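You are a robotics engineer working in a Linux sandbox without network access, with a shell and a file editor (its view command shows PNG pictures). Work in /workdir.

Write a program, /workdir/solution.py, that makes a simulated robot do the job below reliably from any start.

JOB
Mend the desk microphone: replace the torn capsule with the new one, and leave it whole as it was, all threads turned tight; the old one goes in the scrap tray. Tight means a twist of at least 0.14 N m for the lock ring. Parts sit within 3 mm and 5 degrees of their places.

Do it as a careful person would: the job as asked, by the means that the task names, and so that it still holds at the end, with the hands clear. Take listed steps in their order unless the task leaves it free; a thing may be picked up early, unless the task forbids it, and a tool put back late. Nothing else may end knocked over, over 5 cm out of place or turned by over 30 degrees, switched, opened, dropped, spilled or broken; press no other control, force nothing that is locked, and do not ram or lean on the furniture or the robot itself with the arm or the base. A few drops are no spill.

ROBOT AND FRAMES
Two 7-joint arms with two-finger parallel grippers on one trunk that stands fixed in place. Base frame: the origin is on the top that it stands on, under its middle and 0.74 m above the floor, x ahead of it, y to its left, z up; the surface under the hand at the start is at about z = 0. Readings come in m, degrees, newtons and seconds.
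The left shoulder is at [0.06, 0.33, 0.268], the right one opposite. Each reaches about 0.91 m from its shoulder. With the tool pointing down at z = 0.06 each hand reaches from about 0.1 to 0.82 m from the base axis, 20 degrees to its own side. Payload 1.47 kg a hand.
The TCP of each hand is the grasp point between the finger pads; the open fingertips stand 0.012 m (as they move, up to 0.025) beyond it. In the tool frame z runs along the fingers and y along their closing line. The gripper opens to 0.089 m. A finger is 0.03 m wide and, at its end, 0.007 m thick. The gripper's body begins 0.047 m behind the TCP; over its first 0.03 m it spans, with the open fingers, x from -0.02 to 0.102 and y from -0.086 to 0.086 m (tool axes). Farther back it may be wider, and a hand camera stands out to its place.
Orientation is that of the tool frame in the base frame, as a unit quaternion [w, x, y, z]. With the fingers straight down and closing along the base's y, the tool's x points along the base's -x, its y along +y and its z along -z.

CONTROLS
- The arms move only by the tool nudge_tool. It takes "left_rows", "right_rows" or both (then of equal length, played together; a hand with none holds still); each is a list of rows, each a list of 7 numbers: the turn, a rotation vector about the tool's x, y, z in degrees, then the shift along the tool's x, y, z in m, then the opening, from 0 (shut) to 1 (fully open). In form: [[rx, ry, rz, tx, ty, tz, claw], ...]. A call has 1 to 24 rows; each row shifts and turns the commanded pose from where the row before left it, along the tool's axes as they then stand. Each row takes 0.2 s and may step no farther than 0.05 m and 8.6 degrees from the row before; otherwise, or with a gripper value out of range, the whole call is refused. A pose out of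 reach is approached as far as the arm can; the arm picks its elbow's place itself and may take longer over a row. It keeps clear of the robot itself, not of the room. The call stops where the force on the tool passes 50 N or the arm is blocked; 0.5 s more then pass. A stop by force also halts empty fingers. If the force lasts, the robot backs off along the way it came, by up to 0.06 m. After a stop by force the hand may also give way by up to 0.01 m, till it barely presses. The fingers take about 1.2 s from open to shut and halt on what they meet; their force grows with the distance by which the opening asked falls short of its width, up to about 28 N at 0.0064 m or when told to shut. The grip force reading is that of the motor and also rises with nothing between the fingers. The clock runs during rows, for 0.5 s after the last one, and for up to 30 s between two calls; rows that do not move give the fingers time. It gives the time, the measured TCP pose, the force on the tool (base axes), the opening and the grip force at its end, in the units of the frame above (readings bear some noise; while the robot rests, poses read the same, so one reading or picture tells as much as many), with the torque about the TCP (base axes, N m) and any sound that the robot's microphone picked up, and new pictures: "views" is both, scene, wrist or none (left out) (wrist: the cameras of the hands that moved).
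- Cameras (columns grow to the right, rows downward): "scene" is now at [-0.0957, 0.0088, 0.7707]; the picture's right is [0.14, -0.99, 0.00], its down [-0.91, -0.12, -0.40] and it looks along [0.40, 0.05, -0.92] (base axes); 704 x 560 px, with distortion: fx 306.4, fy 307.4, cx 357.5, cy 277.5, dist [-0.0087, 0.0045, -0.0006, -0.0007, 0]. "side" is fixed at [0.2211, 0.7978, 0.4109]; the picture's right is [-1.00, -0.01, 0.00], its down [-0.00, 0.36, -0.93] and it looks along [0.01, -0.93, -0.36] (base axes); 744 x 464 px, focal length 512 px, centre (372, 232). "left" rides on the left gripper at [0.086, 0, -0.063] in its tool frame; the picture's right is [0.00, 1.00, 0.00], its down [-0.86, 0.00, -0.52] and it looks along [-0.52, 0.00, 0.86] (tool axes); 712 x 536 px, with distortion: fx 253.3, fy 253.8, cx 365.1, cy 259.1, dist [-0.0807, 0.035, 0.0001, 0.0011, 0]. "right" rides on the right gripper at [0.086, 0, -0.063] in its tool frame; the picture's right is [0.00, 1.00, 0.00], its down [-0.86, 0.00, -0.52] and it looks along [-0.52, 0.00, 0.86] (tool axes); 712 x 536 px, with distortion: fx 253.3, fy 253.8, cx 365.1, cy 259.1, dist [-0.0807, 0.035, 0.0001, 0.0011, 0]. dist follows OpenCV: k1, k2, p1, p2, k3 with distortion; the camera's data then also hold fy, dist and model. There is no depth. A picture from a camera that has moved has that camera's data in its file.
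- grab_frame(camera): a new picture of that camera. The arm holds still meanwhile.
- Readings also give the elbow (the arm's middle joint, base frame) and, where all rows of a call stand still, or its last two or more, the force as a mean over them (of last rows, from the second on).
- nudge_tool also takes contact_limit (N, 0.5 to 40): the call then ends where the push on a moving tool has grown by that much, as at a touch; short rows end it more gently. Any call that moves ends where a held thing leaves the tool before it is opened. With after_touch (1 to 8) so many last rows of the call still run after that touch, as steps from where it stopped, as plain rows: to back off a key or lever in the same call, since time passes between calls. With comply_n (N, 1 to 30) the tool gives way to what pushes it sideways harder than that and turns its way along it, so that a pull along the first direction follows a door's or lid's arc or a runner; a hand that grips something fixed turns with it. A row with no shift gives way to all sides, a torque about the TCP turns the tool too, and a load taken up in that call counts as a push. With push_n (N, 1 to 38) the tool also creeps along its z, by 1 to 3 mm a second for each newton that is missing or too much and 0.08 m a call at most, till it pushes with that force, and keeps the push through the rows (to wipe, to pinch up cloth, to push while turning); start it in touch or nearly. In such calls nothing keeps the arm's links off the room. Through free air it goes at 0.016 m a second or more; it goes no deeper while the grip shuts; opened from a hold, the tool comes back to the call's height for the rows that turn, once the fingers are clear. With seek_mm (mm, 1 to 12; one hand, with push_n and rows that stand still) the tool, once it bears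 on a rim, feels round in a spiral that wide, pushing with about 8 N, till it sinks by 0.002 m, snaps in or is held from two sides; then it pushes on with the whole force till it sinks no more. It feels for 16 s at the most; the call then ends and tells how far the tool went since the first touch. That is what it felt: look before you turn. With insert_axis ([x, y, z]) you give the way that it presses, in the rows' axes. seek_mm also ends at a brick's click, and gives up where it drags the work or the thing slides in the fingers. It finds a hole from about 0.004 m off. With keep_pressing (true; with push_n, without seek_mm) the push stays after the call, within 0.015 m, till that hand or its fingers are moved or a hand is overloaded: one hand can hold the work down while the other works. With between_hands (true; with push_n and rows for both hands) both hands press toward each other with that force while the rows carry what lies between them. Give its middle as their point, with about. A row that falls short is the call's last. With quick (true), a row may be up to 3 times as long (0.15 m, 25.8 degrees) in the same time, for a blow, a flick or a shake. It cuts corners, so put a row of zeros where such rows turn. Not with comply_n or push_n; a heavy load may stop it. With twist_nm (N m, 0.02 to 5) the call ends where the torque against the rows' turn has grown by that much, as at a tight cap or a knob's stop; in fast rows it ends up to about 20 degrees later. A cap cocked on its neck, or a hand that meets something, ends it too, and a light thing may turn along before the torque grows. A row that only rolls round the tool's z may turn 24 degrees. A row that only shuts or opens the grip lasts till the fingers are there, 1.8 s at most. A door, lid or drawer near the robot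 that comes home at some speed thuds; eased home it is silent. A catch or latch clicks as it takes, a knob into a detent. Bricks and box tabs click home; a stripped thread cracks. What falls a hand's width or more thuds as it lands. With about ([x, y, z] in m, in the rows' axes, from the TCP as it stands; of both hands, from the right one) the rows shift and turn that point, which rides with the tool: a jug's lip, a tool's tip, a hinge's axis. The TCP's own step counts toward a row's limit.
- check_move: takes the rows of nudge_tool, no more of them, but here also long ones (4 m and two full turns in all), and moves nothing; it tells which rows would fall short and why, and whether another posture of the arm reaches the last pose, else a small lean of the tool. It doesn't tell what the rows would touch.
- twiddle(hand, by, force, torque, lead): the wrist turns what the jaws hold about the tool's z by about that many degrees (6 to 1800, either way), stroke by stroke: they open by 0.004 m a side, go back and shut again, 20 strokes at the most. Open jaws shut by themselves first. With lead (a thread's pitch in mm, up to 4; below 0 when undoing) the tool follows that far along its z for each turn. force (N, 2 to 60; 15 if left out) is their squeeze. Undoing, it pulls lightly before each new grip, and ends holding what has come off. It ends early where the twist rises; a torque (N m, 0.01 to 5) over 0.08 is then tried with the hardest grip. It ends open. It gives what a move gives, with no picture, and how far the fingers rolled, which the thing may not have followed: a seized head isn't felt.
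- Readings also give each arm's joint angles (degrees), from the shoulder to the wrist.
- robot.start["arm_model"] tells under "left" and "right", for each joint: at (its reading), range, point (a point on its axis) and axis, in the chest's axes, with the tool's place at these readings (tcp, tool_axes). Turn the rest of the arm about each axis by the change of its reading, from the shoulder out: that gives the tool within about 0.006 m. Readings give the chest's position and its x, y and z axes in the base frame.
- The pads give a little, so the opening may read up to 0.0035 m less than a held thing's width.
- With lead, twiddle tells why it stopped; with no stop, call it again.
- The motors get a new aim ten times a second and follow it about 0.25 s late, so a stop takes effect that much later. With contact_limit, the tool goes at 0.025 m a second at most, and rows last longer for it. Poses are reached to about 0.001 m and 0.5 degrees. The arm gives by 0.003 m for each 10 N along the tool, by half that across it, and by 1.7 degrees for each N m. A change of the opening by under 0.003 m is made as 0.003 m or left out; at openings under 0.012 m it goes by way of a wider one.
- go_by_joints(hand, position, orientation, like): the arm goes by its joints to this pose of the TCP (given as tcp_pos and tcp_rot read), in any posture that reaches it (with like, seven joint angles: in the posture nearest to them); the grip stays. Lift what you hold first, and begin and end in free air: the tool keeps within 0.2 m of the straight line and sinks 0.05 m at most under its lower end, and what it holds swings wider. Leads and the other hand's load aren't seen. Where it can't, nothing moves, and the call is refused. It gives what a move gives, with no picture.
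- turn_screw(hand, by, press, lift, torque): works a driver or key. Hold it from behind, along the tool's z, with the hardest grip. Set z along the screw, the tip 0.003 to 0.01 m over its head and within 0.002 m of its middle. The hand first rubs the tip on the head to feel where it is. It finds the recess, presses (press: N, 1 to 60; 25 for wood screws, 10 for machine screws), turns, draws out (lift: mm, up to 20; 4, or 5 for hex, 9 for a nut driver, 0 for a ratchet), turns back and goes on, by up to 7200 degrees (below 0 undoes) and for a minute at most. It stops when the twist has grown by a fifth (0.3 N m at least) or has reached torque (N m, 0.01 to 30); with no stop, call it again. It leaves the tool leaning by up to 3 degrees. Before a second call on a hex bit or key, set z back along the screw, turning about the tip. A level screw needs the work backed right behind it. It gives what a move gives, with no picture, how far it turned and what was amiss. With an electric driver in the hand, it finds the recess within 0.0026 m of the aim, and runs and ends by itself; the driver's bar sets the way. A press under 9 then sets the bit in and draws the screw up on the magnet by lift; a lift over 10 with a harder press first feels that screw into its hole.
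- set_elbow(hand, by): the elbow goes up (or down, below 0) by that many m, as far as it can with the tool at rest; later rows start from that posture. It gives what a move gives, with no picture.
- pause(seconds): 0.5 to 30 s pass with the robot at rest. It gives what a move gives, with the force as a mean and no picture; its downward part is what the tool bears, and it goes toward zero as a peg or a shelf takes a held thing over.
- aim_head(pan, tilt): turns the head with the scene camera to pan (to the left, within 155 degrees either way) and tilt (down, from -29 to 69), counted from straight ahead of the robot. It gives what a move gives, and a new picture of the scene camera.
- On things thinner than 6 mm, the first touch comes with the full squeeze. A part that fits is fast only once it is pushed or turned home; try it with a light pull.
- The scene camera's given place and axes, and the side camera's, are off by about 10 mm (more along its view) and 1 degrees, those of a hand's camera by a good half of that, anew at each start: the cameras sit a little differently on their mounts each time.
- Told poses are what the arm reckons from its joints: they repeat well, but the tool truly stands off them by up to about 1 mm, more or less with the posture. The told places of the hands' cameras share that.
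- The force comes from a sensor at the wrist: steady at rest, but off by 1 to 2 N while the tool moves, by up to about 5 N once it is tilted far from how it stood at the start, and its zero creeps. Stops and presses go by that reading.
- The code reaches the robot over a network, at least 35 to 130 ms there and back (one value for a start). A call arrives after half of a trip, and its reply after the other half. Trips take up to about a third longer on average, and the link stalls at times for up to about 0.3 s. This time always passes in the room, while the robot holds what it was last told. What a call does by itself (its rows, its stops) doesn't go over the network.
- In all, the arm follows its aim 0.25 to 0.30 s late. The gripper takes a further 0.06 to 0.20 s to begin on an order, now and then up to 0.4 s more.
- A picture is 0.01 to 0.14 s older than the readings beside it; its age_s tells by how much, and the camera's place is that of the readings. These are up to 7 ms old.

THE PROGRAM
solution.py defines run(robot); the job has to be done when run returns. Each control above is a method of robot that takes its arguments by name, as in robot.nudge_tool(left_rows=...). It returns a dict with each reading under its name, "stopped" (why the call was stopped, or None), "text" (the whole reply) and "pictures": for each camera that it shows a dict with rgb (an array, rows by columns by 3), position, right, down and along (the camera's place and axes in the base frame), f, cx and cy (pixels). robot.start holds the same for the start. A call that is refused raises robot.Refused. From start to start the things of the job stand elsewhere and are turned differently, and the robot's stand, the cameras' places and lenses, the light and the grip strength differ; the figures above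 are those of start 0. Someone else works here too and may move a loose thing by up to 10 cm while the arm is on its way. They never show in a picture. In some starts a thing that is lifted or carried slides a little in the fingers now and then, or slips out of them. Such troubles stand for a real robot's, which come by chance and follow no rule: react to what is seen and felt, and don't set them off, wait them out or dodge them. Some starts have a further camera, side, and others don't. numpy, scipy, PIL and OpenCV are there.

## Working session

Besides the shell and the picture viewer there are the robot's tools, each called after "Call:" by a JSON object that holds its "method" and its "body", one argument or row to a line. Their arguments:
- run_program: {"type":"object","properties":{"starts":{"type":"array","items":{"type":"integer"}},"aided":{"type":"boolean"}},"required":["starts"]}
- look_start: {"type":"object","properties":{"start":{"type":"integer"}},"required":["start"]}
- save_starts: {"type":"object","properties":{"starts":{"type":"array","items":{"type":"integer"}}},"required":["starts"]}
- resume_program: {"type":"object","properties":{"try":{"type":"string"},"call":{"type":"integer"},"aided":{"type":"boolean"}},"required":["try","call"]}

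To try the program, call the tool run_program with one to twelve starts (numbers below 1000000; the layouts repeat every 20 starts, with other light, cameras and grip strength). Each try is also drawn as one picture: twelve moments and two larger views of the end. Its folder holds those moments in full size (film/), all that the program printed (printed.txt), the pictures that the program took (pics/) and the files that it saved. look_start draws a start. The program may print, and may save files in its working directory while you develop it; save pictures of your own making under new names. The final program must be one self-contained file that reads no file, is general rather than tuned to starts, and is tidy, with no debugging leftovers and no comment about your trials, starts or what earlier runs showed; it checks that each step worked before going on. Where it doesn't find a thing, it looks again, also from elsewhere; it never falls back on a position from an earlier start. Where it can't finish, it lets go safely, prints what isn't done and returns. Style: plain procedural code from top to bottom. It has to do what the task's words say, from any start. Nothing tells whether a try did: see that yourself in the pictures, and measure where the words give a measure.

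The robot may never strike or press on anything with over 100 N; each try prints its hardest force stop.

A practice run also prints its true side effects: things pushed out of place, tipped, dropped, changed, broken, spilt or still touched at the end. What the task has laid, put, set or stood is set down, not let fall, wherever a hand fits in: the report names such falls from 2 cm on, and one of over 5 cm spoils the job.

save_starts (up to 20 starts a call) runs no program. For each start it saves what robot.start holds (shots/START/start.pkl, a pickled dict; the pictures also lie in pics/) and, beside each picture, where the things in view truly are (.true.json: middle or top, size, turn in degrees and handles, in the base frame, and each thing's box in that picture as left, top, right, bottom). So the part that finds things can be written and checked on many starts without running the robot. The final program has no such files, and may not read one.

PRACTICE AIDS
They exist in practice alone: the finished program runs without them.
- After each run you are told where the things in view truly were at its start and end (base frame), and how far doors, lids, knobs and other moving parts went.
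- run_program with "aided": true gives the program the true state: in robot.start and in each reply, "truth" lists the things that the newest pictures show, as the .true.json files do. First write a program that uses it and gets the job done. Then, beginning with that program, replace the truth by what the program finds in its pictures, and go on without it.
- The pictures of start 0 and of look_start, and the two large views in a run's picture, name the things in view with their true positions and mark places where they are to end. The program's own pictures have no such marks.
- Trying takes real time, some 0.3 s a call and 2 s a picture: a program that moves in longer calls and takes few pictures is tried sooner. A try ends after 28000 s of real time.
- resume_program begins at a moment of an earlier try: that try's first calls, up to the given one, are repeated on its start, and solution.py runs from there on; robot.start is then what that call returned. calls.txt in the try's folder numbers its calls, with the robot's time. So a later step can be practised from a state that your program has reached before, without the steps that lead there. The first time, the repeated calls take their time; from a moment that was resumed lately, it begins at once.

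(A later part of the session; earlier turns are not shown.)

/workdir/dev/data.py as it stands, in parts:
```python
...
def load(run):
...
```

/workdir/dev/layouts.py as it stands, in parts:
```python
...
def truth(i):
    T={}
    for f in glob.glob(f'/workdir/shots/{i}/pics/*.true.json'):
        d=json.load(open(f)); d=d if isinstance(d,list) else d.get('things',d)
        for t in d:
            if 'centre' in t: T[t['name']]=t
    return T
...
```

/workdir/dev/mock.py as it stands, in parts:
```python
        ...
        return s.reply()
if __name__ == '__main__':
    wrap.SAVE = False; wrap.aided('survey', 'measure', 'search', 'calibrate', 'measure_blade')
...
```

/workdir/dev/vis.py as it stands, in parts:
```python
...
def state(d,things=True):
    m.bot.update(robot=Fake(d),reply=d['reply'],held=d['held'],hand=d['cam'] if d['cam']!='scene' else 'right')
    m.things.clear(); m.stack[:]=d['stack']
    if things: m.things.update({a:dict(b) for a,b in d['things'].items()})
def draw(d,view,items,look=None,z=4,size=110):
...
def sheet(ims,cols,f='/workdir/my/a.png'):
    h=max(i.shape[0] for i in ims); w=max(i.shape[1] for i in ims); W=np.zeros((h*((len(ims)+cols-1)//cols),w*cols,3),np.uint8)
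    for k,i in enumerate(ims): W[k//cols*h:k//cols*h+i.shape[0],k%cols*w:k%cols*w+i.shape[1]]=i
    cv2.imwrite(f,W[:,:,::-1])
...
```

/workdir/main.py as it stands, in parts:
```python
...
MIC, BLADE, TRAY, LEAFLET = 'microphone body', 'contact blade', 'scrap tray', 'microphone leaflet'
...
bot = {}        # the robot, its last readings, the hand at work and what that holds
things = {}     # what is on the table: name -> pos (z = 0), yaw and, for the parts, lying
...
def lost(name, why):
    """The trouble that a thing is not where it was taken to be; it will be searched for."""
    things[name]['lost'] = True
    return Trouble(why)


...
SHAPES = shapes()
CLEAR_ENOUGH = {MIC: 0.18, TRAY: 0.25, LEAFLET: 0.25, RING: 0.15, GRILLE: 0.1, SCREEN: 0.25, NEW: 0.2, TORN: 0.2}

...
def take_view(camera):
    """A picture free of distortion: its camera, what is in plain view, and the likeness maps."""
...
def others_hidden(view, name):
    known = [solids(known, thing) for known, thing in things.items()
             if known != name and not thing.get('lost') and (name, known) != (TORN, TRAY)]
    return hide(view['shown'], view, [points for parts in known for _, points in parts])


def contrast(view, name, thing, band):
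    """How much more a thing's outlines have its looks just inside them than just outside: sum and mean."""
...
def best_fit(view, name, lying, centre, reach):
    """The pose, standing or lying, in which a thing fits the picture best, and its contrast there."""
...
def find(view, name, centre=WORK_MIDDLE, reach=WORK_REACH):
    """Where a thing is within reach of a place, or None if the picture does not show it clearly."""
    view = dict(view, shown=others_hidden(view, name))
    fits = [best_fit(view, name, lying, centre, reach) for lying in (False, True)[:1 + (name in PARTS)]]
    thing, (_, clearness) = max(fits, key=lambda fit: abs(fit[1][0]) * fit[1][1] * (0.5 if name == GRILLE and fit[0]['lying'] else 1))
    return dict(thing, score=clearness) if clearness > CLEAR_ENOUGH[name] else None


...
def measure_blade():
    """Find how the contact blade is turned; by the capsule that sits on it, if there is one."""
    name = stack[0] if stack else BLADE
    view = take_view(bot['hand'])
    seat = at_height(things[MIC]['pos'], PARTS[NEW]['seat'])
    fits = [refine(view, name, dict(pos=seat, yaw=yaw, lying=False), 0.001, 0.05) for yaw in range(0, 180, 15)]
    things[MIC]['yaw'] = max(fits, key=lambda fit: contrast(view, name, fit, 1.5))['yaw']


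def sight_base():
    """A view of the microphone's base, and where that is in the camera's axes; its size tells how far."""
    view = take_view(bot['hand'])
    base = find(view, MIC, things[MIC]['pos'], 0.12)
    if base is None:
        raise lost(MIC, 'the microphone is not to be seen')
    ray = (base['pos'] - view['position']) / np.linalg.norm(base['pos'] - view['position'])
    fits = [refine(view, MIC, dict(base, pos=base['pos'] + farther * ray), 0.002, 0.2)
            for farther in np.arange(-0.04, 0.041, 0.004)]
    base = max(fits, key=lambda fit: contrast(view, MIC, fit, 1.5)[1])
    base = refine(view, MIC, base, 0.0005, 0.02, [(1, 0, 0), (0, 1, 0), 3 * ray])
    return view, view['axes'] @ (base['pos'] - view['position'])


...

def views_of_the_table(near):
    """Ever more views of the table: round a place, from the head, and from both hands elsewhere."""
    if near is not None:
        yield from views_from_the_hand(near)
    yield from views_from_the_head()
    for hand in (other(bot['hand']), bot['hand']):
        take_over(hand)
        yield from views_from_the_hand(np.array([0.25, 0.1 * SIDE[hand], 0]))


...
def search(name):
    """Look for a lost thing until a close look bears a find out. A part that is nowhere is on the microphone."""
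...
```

View /workdir/my/a.png

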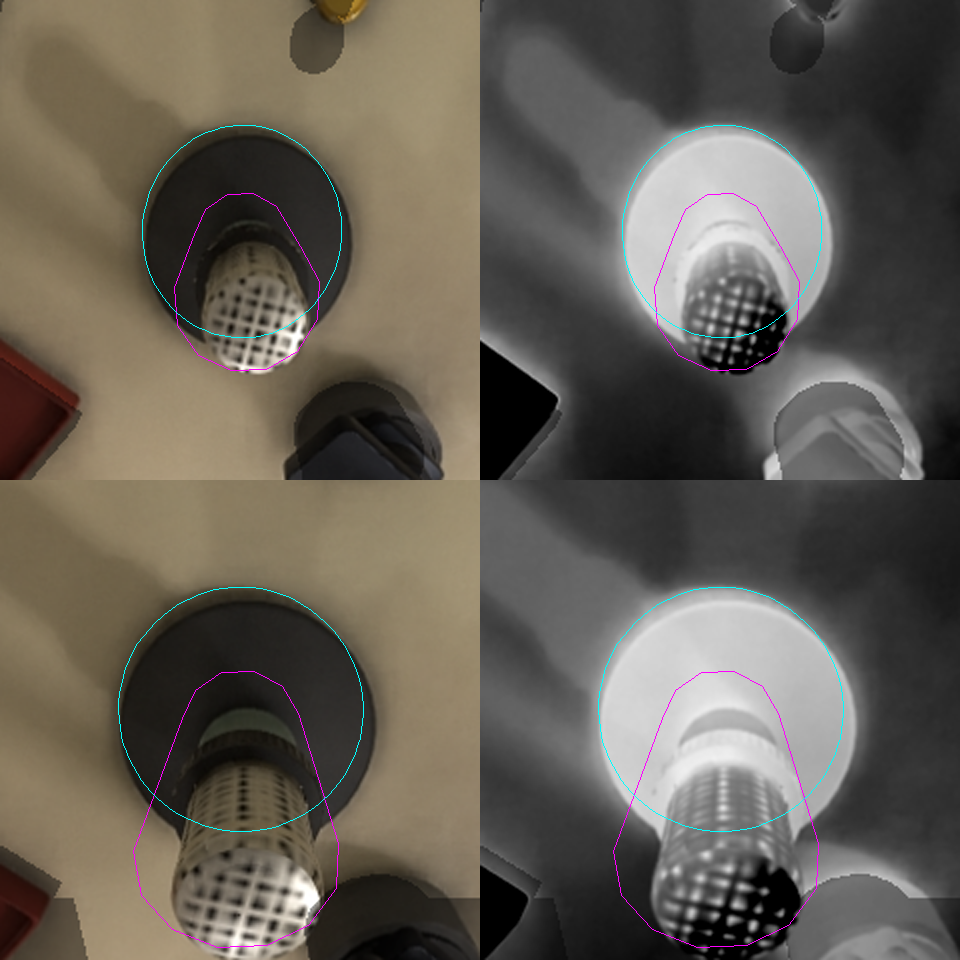

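```bash
cd /workdir && python3 - <<'E'
s=open('main.py').read()
def rep(a,b,n=1):
    global s
    assert s.count(a)==n,(s.count(a),a)
    s=s.replace(a,b)
rep('''    view = take_view(bot['hand'])
    base = find(view, MIC, things[MIC]['pos'], 0.12)
    if base is None:
        raise lost(MIC, 'the microphone is not to be seen')
''','''    view = take_view(bot['hand'])
    view['shown'] = others_hidden(view, MIC)
    base = best_fit(view, MIC, False, things[MIC]['pos'], 0.12)[0]
''')
rep('''    return view, view['axes'] @ (base['pos'] - view['position'])
''','''    if contrast(view, MIC, base, 2.0)[1] < CLEAR_ENOUGH[MIC]:
        raise lost(MIC, 'the microphone is not to be seen')
    return view, view['axes'] @ (base['pos'] - view['position'])
''')
rep("CLEAR_ENOUGH = {MIC: 0.18,","CLEAR_ENOUGH = {MIC: 0.13,")
open('main.py','w').write(s)
E
cat > /tmp/c3.py <<'E'
import sys; sys.path.insert(0,'dev'); from vis import *
from scipy.optimize import least_squares
for r in sys.argv[1:]:
    D=[d for d in data.load(r) if 'sight_base' in d['where']][:6]; S=[]; sc=[]
    for d in D:
        state(d); m.bot['mounts']={}
        v,seen=m.sight_base(); S.append((v,seen)); b=dict(pos=v['position']+seen@v['axes'],yaw=0,lying=False); sc.append((m.contrast(v,m.MIC,b,2.)[1],1000*b['pos'][2]))
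    sol=least_squares(m.misfit,np.r_[np.zeros(6),m.things[m.MIC]['pos'][:2]],x_scale=.01,args=(S,))
    print(r[5:],'score',np.array(sc)[:,0].round(2),'z',np.array(sc)[:,1].round(0),'res %.1f'%np.abs(sol.fun[6:]).max(),'err',(1000*(sol.x[6:]-D[0]['T'][m.MIC]['centre'][:2])).round(1))
E
python3 /tmp/c3.py runs/037_* runs/036_*
```

```text
037_start106 score [0.22 0.21 0.2  0.22 0.21 0.2 ] z [18. 17. 17. 18. 17. 17.] res 0.5 err [ 0.1 -0.9]
037_start119 score [0.25 0.23 0.23 0.23 0.29 0.28] z [-12. -12. -12. -11. -12. -12.] res 0.7 err [-0.8 -0.6]
037_start70 score [0.3  0.29 0.24 0.25 0.23 0.22] z [-2. -3. -3. -2. -2. -3.] res 0.3 err [ 1.7 -0.3]
037_start71 score [0.22 0.2  0.21 0.21 0.26 0.25] z [4. 4. 3. 4. 3. 3.] res 0.7 err [ 1.7 -0.2]
037_start74 score [0.23 0.22 0.23 0.23 0.28 0.28] z [5. 3. 5. 5. 5. 4.] res 0.9 err [ 1.5 -0.8]
037_start77 score [0.19 0.18 0.17 0.18 0.22 0.21] z [4. 4. 4. 4. 3. 3.] res 1.0 err [-1.  -0.8]
037_start78 score [0.17 0.17 0.19 0.2  0.22 0.22] z [-11. -12. -12. -12. -12. -12.] res 0.5 err [ 0.9 -1.3]
037_start79 score [0.22 0.21 0.2  0.2  0.25 0.24] z [-4. -4. -4. -4. -3. -4.] res 1.0 err [ 1.2 -0.9]
037_start86 score [0.22 0.21 0.22 0.21 0.27 0.27] z [-5. -6. -6. -4. -5. -6.] res 1.2 err [1.  1.2]
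037_start88 score [0.23 0.22 0.22 0.23 0.29 0.29] z [2. 2. 2. 3. 3. 2.] res 1.0 err [0.2 1.3]
037_start92 score [0.25 0.23 0.24 0.25 0.3  0.3 ] z [3. 2. 3. 3. 2. 2.] res 0.6 err [1.7 0.5]
037_start99 score [0.22 0.21 0.22 0.22 0.27 0.26] z [18. 18. 18. 18. 18. 17.] res 0.8 err [ 0.6 -0.9]
036_start57 score [0.2  0.19 0.2  0.21 0.24 0.23] z [4. 4. 4. 4. 4. 4.] res 0.6 err [ 0.1 -0.9]
036_start58 score [0.19 0.19 0.2  0.21 0.24 0.23] z [12. 11. 11. 12. 11. 12.] res 0.8 err [ 2.1 -0.2]
036_start59 score [0.22 0.21 0.2  0.2  0.24 0.23] z [3. 2. 3. 3. 2. 2.] res 0.6 err [-0.3 -0.2]
036_start60 score [0.22 0.21 0.24 0.24 0.27 0.26] z [1. 1. 1. 2. 2. 1.] res 0.7 err [ 0.5 -0.9]
036_start61 score [0.25 0.24 0.21 0.22 0.29 0.3 ] z [5. 5. 6. 6. 5. 6.] res 0.6 err [ 0.9 -0.3]
036_start62 score [0.29 0.27 0.25 0.26 0.33 0.32] z [-0. -1. -1. -1. -1. -1.] res 1.2 err [-3.   1.5]
036_start63 score [0.23 0.22 0.21 0.22 0.27 0.26] z [-4. -5. -5. -4. -4. -4.] res 0.5 err [-0.  -0.1]
036_start64 score [0.29 0.28 0.22 0.23 0.23 0.23] z [-11. -12. -12. -11. -11. -11.] res 1.1 err [ 1.3 -2.2]
036_start65 score [0.22 0.22 0.22 0.24 0.28 0.28] z [-1. -2. -1. -1. -2. -2.] res 0.6 err [-1.5  1.2]
036_start66 score [0.23 0.22 0.22 0.21 0.28 0.27] z [3. 3. 3. 3. 3. 2.] res 0.7 err [0.8 0.7]
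036_start67 score [0.22 0.21 0.21 0.22 0.28 0.28] z [-0. -0. -0. -0. -1. -1.] res 0.4 err [-0.9  0.6]
036_start68 score [0.22 0.21 0.22 0.23 0.26 0.25] z [5. 5. 5. 6. 5. 5.] res 1.7 err [-0.2  0.5]
```

```bash
cd /workdir && sed -i 's/if contrast(view, MIC, base, 2.0)\[1\] < CLEAR_ENOUGH/if contrast(view, MIC, base, 4.0)[1] < CLEAR_ENOUGH/' main.py && cat > /tmp/bias.py <<'E'
import re,sys,numpy as np
for r in sys.argv[1:]:
    L=open(r+'/log.txt').read().split('\n'); seen=None; out=[]; P=lambda l:np.array(re.search(r'p=\[(.*?)\]',l).group(1).split(),float)
    ring=None
    for l in L:
        g=re.search(r'SEEN microphone body err (\S+) (\S+) .* truth \[(\S+), (\S+),',l)
        if g: e=np.array(g.groups(),float); seen=e[2:]+e[:2]/1000; tr=e[2:]
        if 'unscrew>turn_ring' in l: ring=(P(l)[:2]-seen,P(l)[:2]-tr)
        if ring and 'take_off>move' in l and not out: out.append('ring %s (vs truth %s)'%((1000*ring[0]).round(1),(1000*ring[1]).round(1)))
        if 'put_on>move contact' in l: z=P(l)[2]; ns=0
        if 'seek_mm' in l and 'put_on' in l: ns+=1
        if 'put_on>jaws' in l: out.append('%s z%.0f s%d'%((1000*(P(l)[:2]-seen)).round(1),1000*z,ns))
    print(r[9:],re.sub(' +',' ',' | '.join(out)))
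E
python3 /tmp/bias.py runs/037_* runs/036_start{59,61,62,64}
```

```text
start106 
start119 ring [ 0.9 -0.1] (vs truth [ 0. -0.9]) | [0.8 0.4] z142 s1 | [ 0.5 -0.2] z128 s0 | [2.4 2.5] z166 s2 | [1. 0.5] z164 s1
start70 ring [-0.9 -0.4] (vs truth [ 0.3 -0.9]) | [-0.3 0.6] z136 s0 | [-0.7 0.4] z133 s1 | [-1.2 -1.3] z176 s1 | [-1.1 0. ] z110 s0
start71 ring [-1.8 0.1] (vs truth [ 0. -0.1]) | [-1.1 2.3] z143 s1 | [-1.3 0.2] z128 s0 | [0.4 1.9] z182 s1 | [0.5 1.6] z120 s1
start74 ring [-0.7 0.1] (vs truth [0. 0.3]) | [-1.7 0.3] z142 s1 | [-0.7 -0. ] z133 s1 | [-0.7 2.8] z182 s1 | [-1.5 0.8] z136 s1
start77 ring [ 1.6 -0.5] (vs truth [ 0.3 -0.9]) | [ 1.6 -1.9] z146 s2 | [-0.7 0.9] z128 s0 | [2. 1.9] z161 s1 | [ 0.6 -0.4] z115 s1
start78 ring [-0.3 0.3] (vs truth [ 0.6 -0.7]) | [0.2 1.6] z146 s2 | [-1. -1.5] z133 s1 | [-1.2 1.6] z136 s1 | [-0.7 1.2] z164 s1
start79 ring [-0.7 1.3] (vs truth [0.5 0. ]) | [-0.6 -0.2] z142 s1 | [-0.8 -0.2] z128 s0 | [0.7 1. ] z136 s1 | [-0.3 1.5] z114 s1
start86 ring [ 0.1 -0.7] (vs truth [0.4 0.2]) | [-0.2 -1. ] z143 s1 | [-0.9 -1. ] z133 s1 | [-0.6 -0.5] z129 s0 | [-0.2 -1.3] z110 s0
start88 ring [ 0.1 -1.4] (vs truth [0.3 0.1])
start92 ring [-1.9 -0.3] (vs truth [-0.2 0.3]) | [-0.9 -1.5] z143 s1 | [ 0.6 -0.7] z133 s1 | [ 1.5 -1.5] z182 s1 | [-1. -1.1] z110 s0
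start99 ring [-0.4 0.6] (vs truth [ 0.1 -0.3]) | [-1.5 -0.7] z136 s0 | [-1.8 -0.3] z132 s1 | [2. 2.3] z182 s1 | [0.4 1.6] z164 s1
start59 ring [ 0.8 -0.7] (vs truth [ 0.4 -0.6]) | [ 0.7 -0.6] z136 s0 | [-0. -0.2] z128 s0 | [2.6 0.6] z156 s1 | [-0. -1.2] z117 s1
start61 ring [-1.3 -0.2] (vs truth [-0.6 -0.1]) | [-1.4 -0.1] z143 s1 | [0.1 0.5] z127 s0 | [-0.8 -0.2] z135 s1 | [-0.6 -0.2] z114 s1
start62 ring [ 1.8 -1.6] (vs truth [-1.1 -0.4])
start64 ring [-0.1 1.5] (vs truth [ 1.3 -0.3]) | [-0.3 0.2] z136 s0 | [-0.2 0.4] z128 s0 | [ 0.3 -1.5] z183 s1 | [ 1. -2.4] z126 s1
```

```bash
cd /workdir && cat > /tmp/odd.py <<'E'
import sys,glob; sys.path.insert(0,'dev'); from vis import *
def crop(d,c,size=.11,px=190):
    p=d['pic']; v=np.array([p['right'],p['down'],p['along']])@(np.array(c)-p['position'])
    if v[2]<.05 or abs(v[0]/v[2])>1.1 or not -.85<v[1]/v[2]<.45: return None
    K=np.array([[p['f'],0,p['cx']],[0,p['fy'],p['cy']],[0,0,1]]); u=cv2.projectPoints(v[None],np.zeros(3),np.zeros(3),K,np.array(p['dist']))[0][0,0]
    n=int(size*p['f']/v[2]); return cv2.resize(cv2.getRectSubPix(p['rgb'],(n,n),tuple(map(float,u))),(px,px),interpolation=cv2.INTER_CUBIC)
if __name__=='__main__':
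  ims=[]
  for r in sorted(glob.glob('runs/036_*')):
    seen={}
    for d in data.load(r):
        if d['cam']=='scene': continue
        for n,t in d['T'].items():
            if n not in m.PARTS or (d['held'] and d['held']['name']==n) or t['centre'][2]>.06: continue
            if t['tilt']<10 or (n in m.CAPSULES and t['centre'][2]<.009): continue
            im=crop(d,t['centre'])
            if im is None: continue
            dist=np.linalg.norm(np.array(t['centre'])-d['pic']['position'])
            cv2.putText(im,f"{r[-2:]} t{t['tilt']:.0f} z{1000*t['centre'][2]:.0f}",(2,14),0,.5,(0,255,255),1)
            seen.setdefault((n,t['tilt']//20),[]).append((dist,im))
    for k,L in seen.items():
        L.sort(key=lambda a:a[0]); ims+=[L[0][1],L[len(L)//2][1]][:len(L)]
  print(len(ims)); sheet(ims,7)
E
python3 /tmp/odd.py
```

```text
30
```

View /workdir/my/a.png

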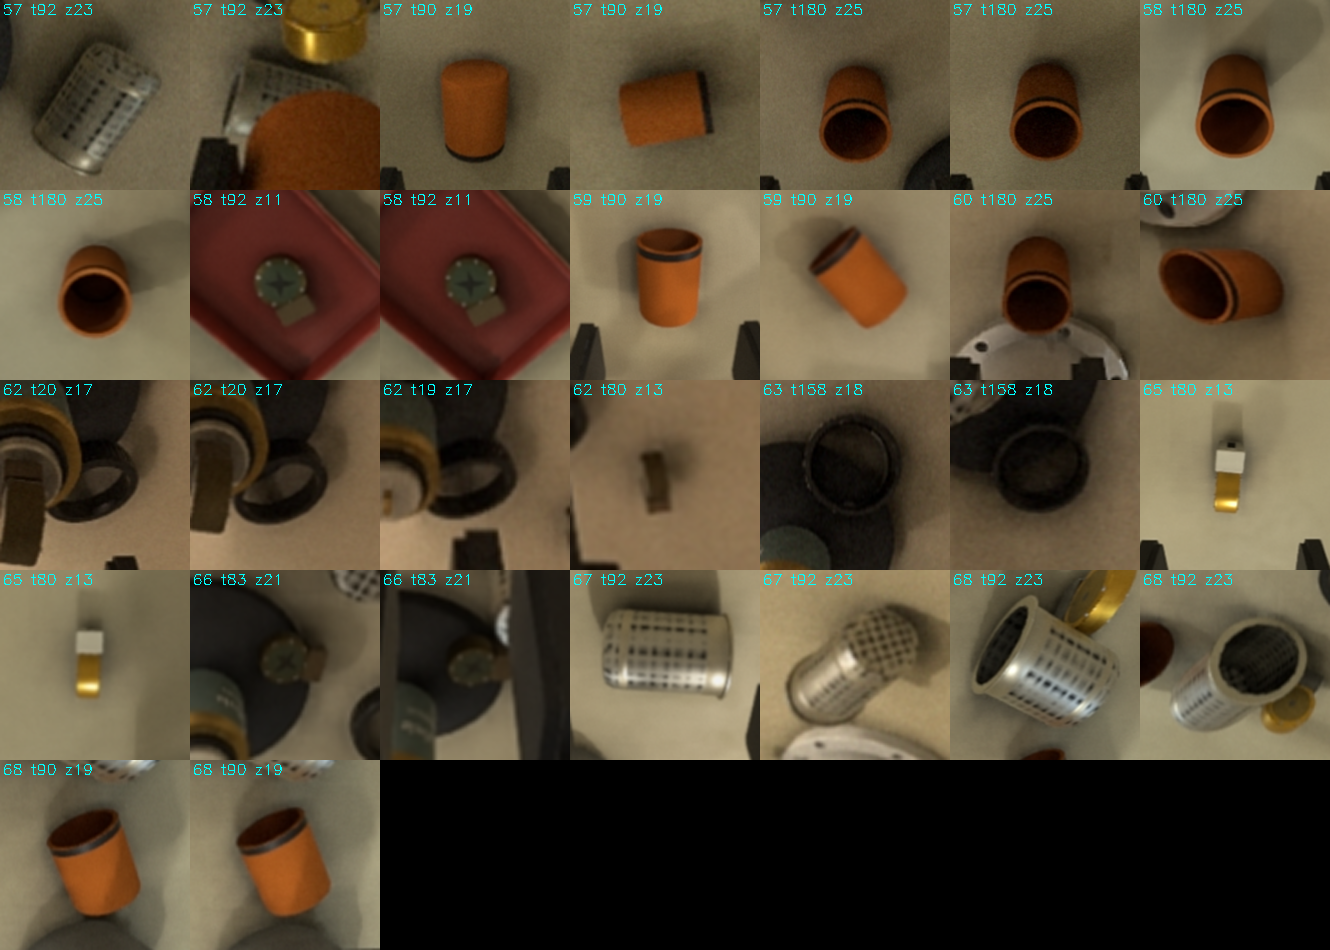

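```bash
cd /workdir && python3 - <<'E'
import sys; sys.path.insert(0,'dev'); from vis import *
import json
best=[]
for i in range(20):
    s=pickle.load(open(f'shots/{i}/start.pkl','rb'))
    if 'side' not in s['pictures']: continue
    p=s['pictures']['side']; c=np.array(layouts.truth(i)[m.MIC]['centre']); v=np.array([p['right'],p['down'],p['along']])@(c-p['position'])
    best.append((v[2],i,p,v))
ims=[]
for z,i,p,v in sorted(best,key=lambda a:a[0])[:6]:
    u=v[:2]/v[2]*p['f']+[p['cx'],p['cy']]; n=int(.22*p['f']/z)
    ims.append(np.clip(cv2.resize(cv2.getRectSubPix(p['rgb'],(n,n),(float(u[0]),float(u[1]))),(400,400),interpolation=cv2.INTER_CUBIC)*1.6,0,255).astype(np.uint8))
sheet(ims,3)
E
```

```text
(no output)
```

View /workdir/my/a.png

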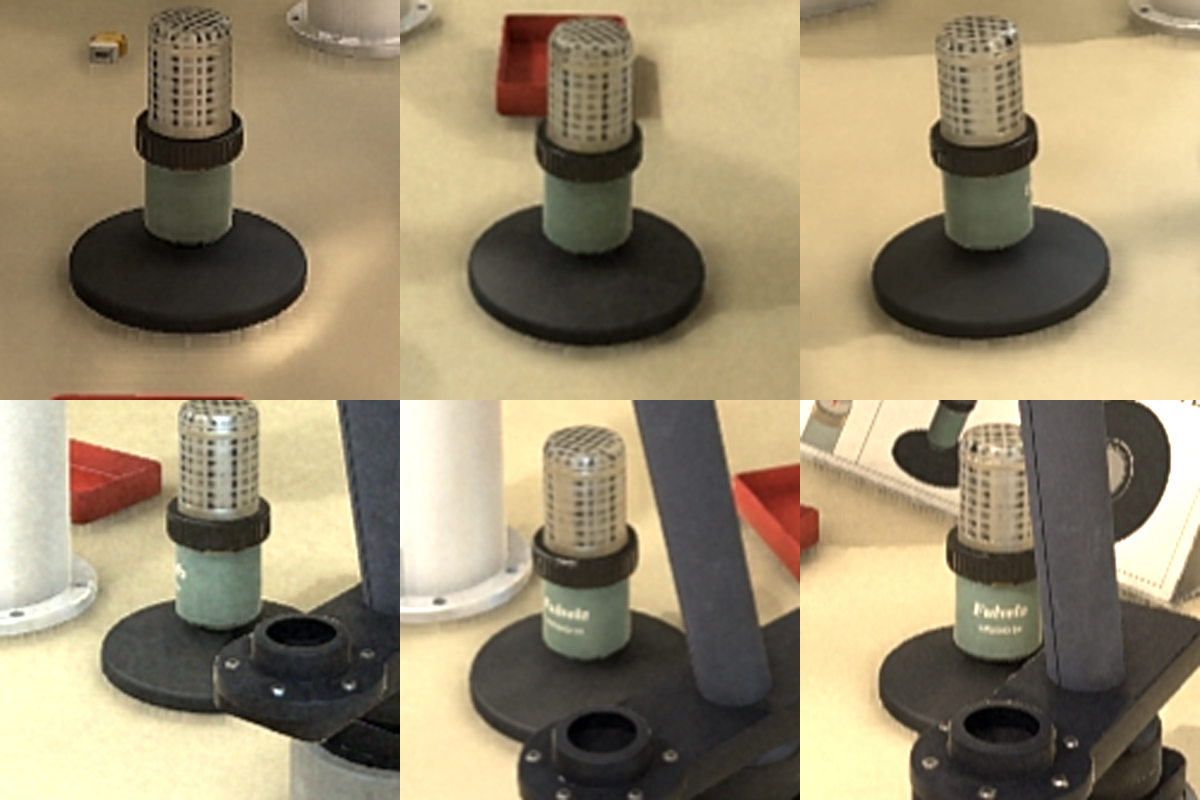

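```bash
cd /workdir
python3 - <<'E'
import sys; sys.path.insert(0,'dev'); from vis import *
ims=[]
for r,n in (('62',m.TORN),('66',m.TORN),('63',m.RING),('67',m.GRILLE),('68',m.GRILLE),('57',m.GRILLE)):
    k=0
    for d in data.load('runs/036_start'+r):
        if 'search' not in d['where'] or 'views_of_the_table' not in d['where'] or not d['things'].get(n,{}).get('lost'): continue
        state(d); m.bot['mounts']=d['mounts']; v=m.take_view(d['cam']); t=m.find(v,n)
        if not t: continue
        v['shown']=m.others_hidden(v,n)
        im=draw(d,v,[(n,t)],None,2,130); cv2.putText(im,f"{r} {n[:4]} {t['score']:.2f} {t['pos'][0]:.2f},{t['pos'][1]:.2f}",(2,14),0,.5,(0,255,255),1); ims.append(im); k+=1
        if k==3: break
sheet(ims,5)
E
```

```text
(no output)
```

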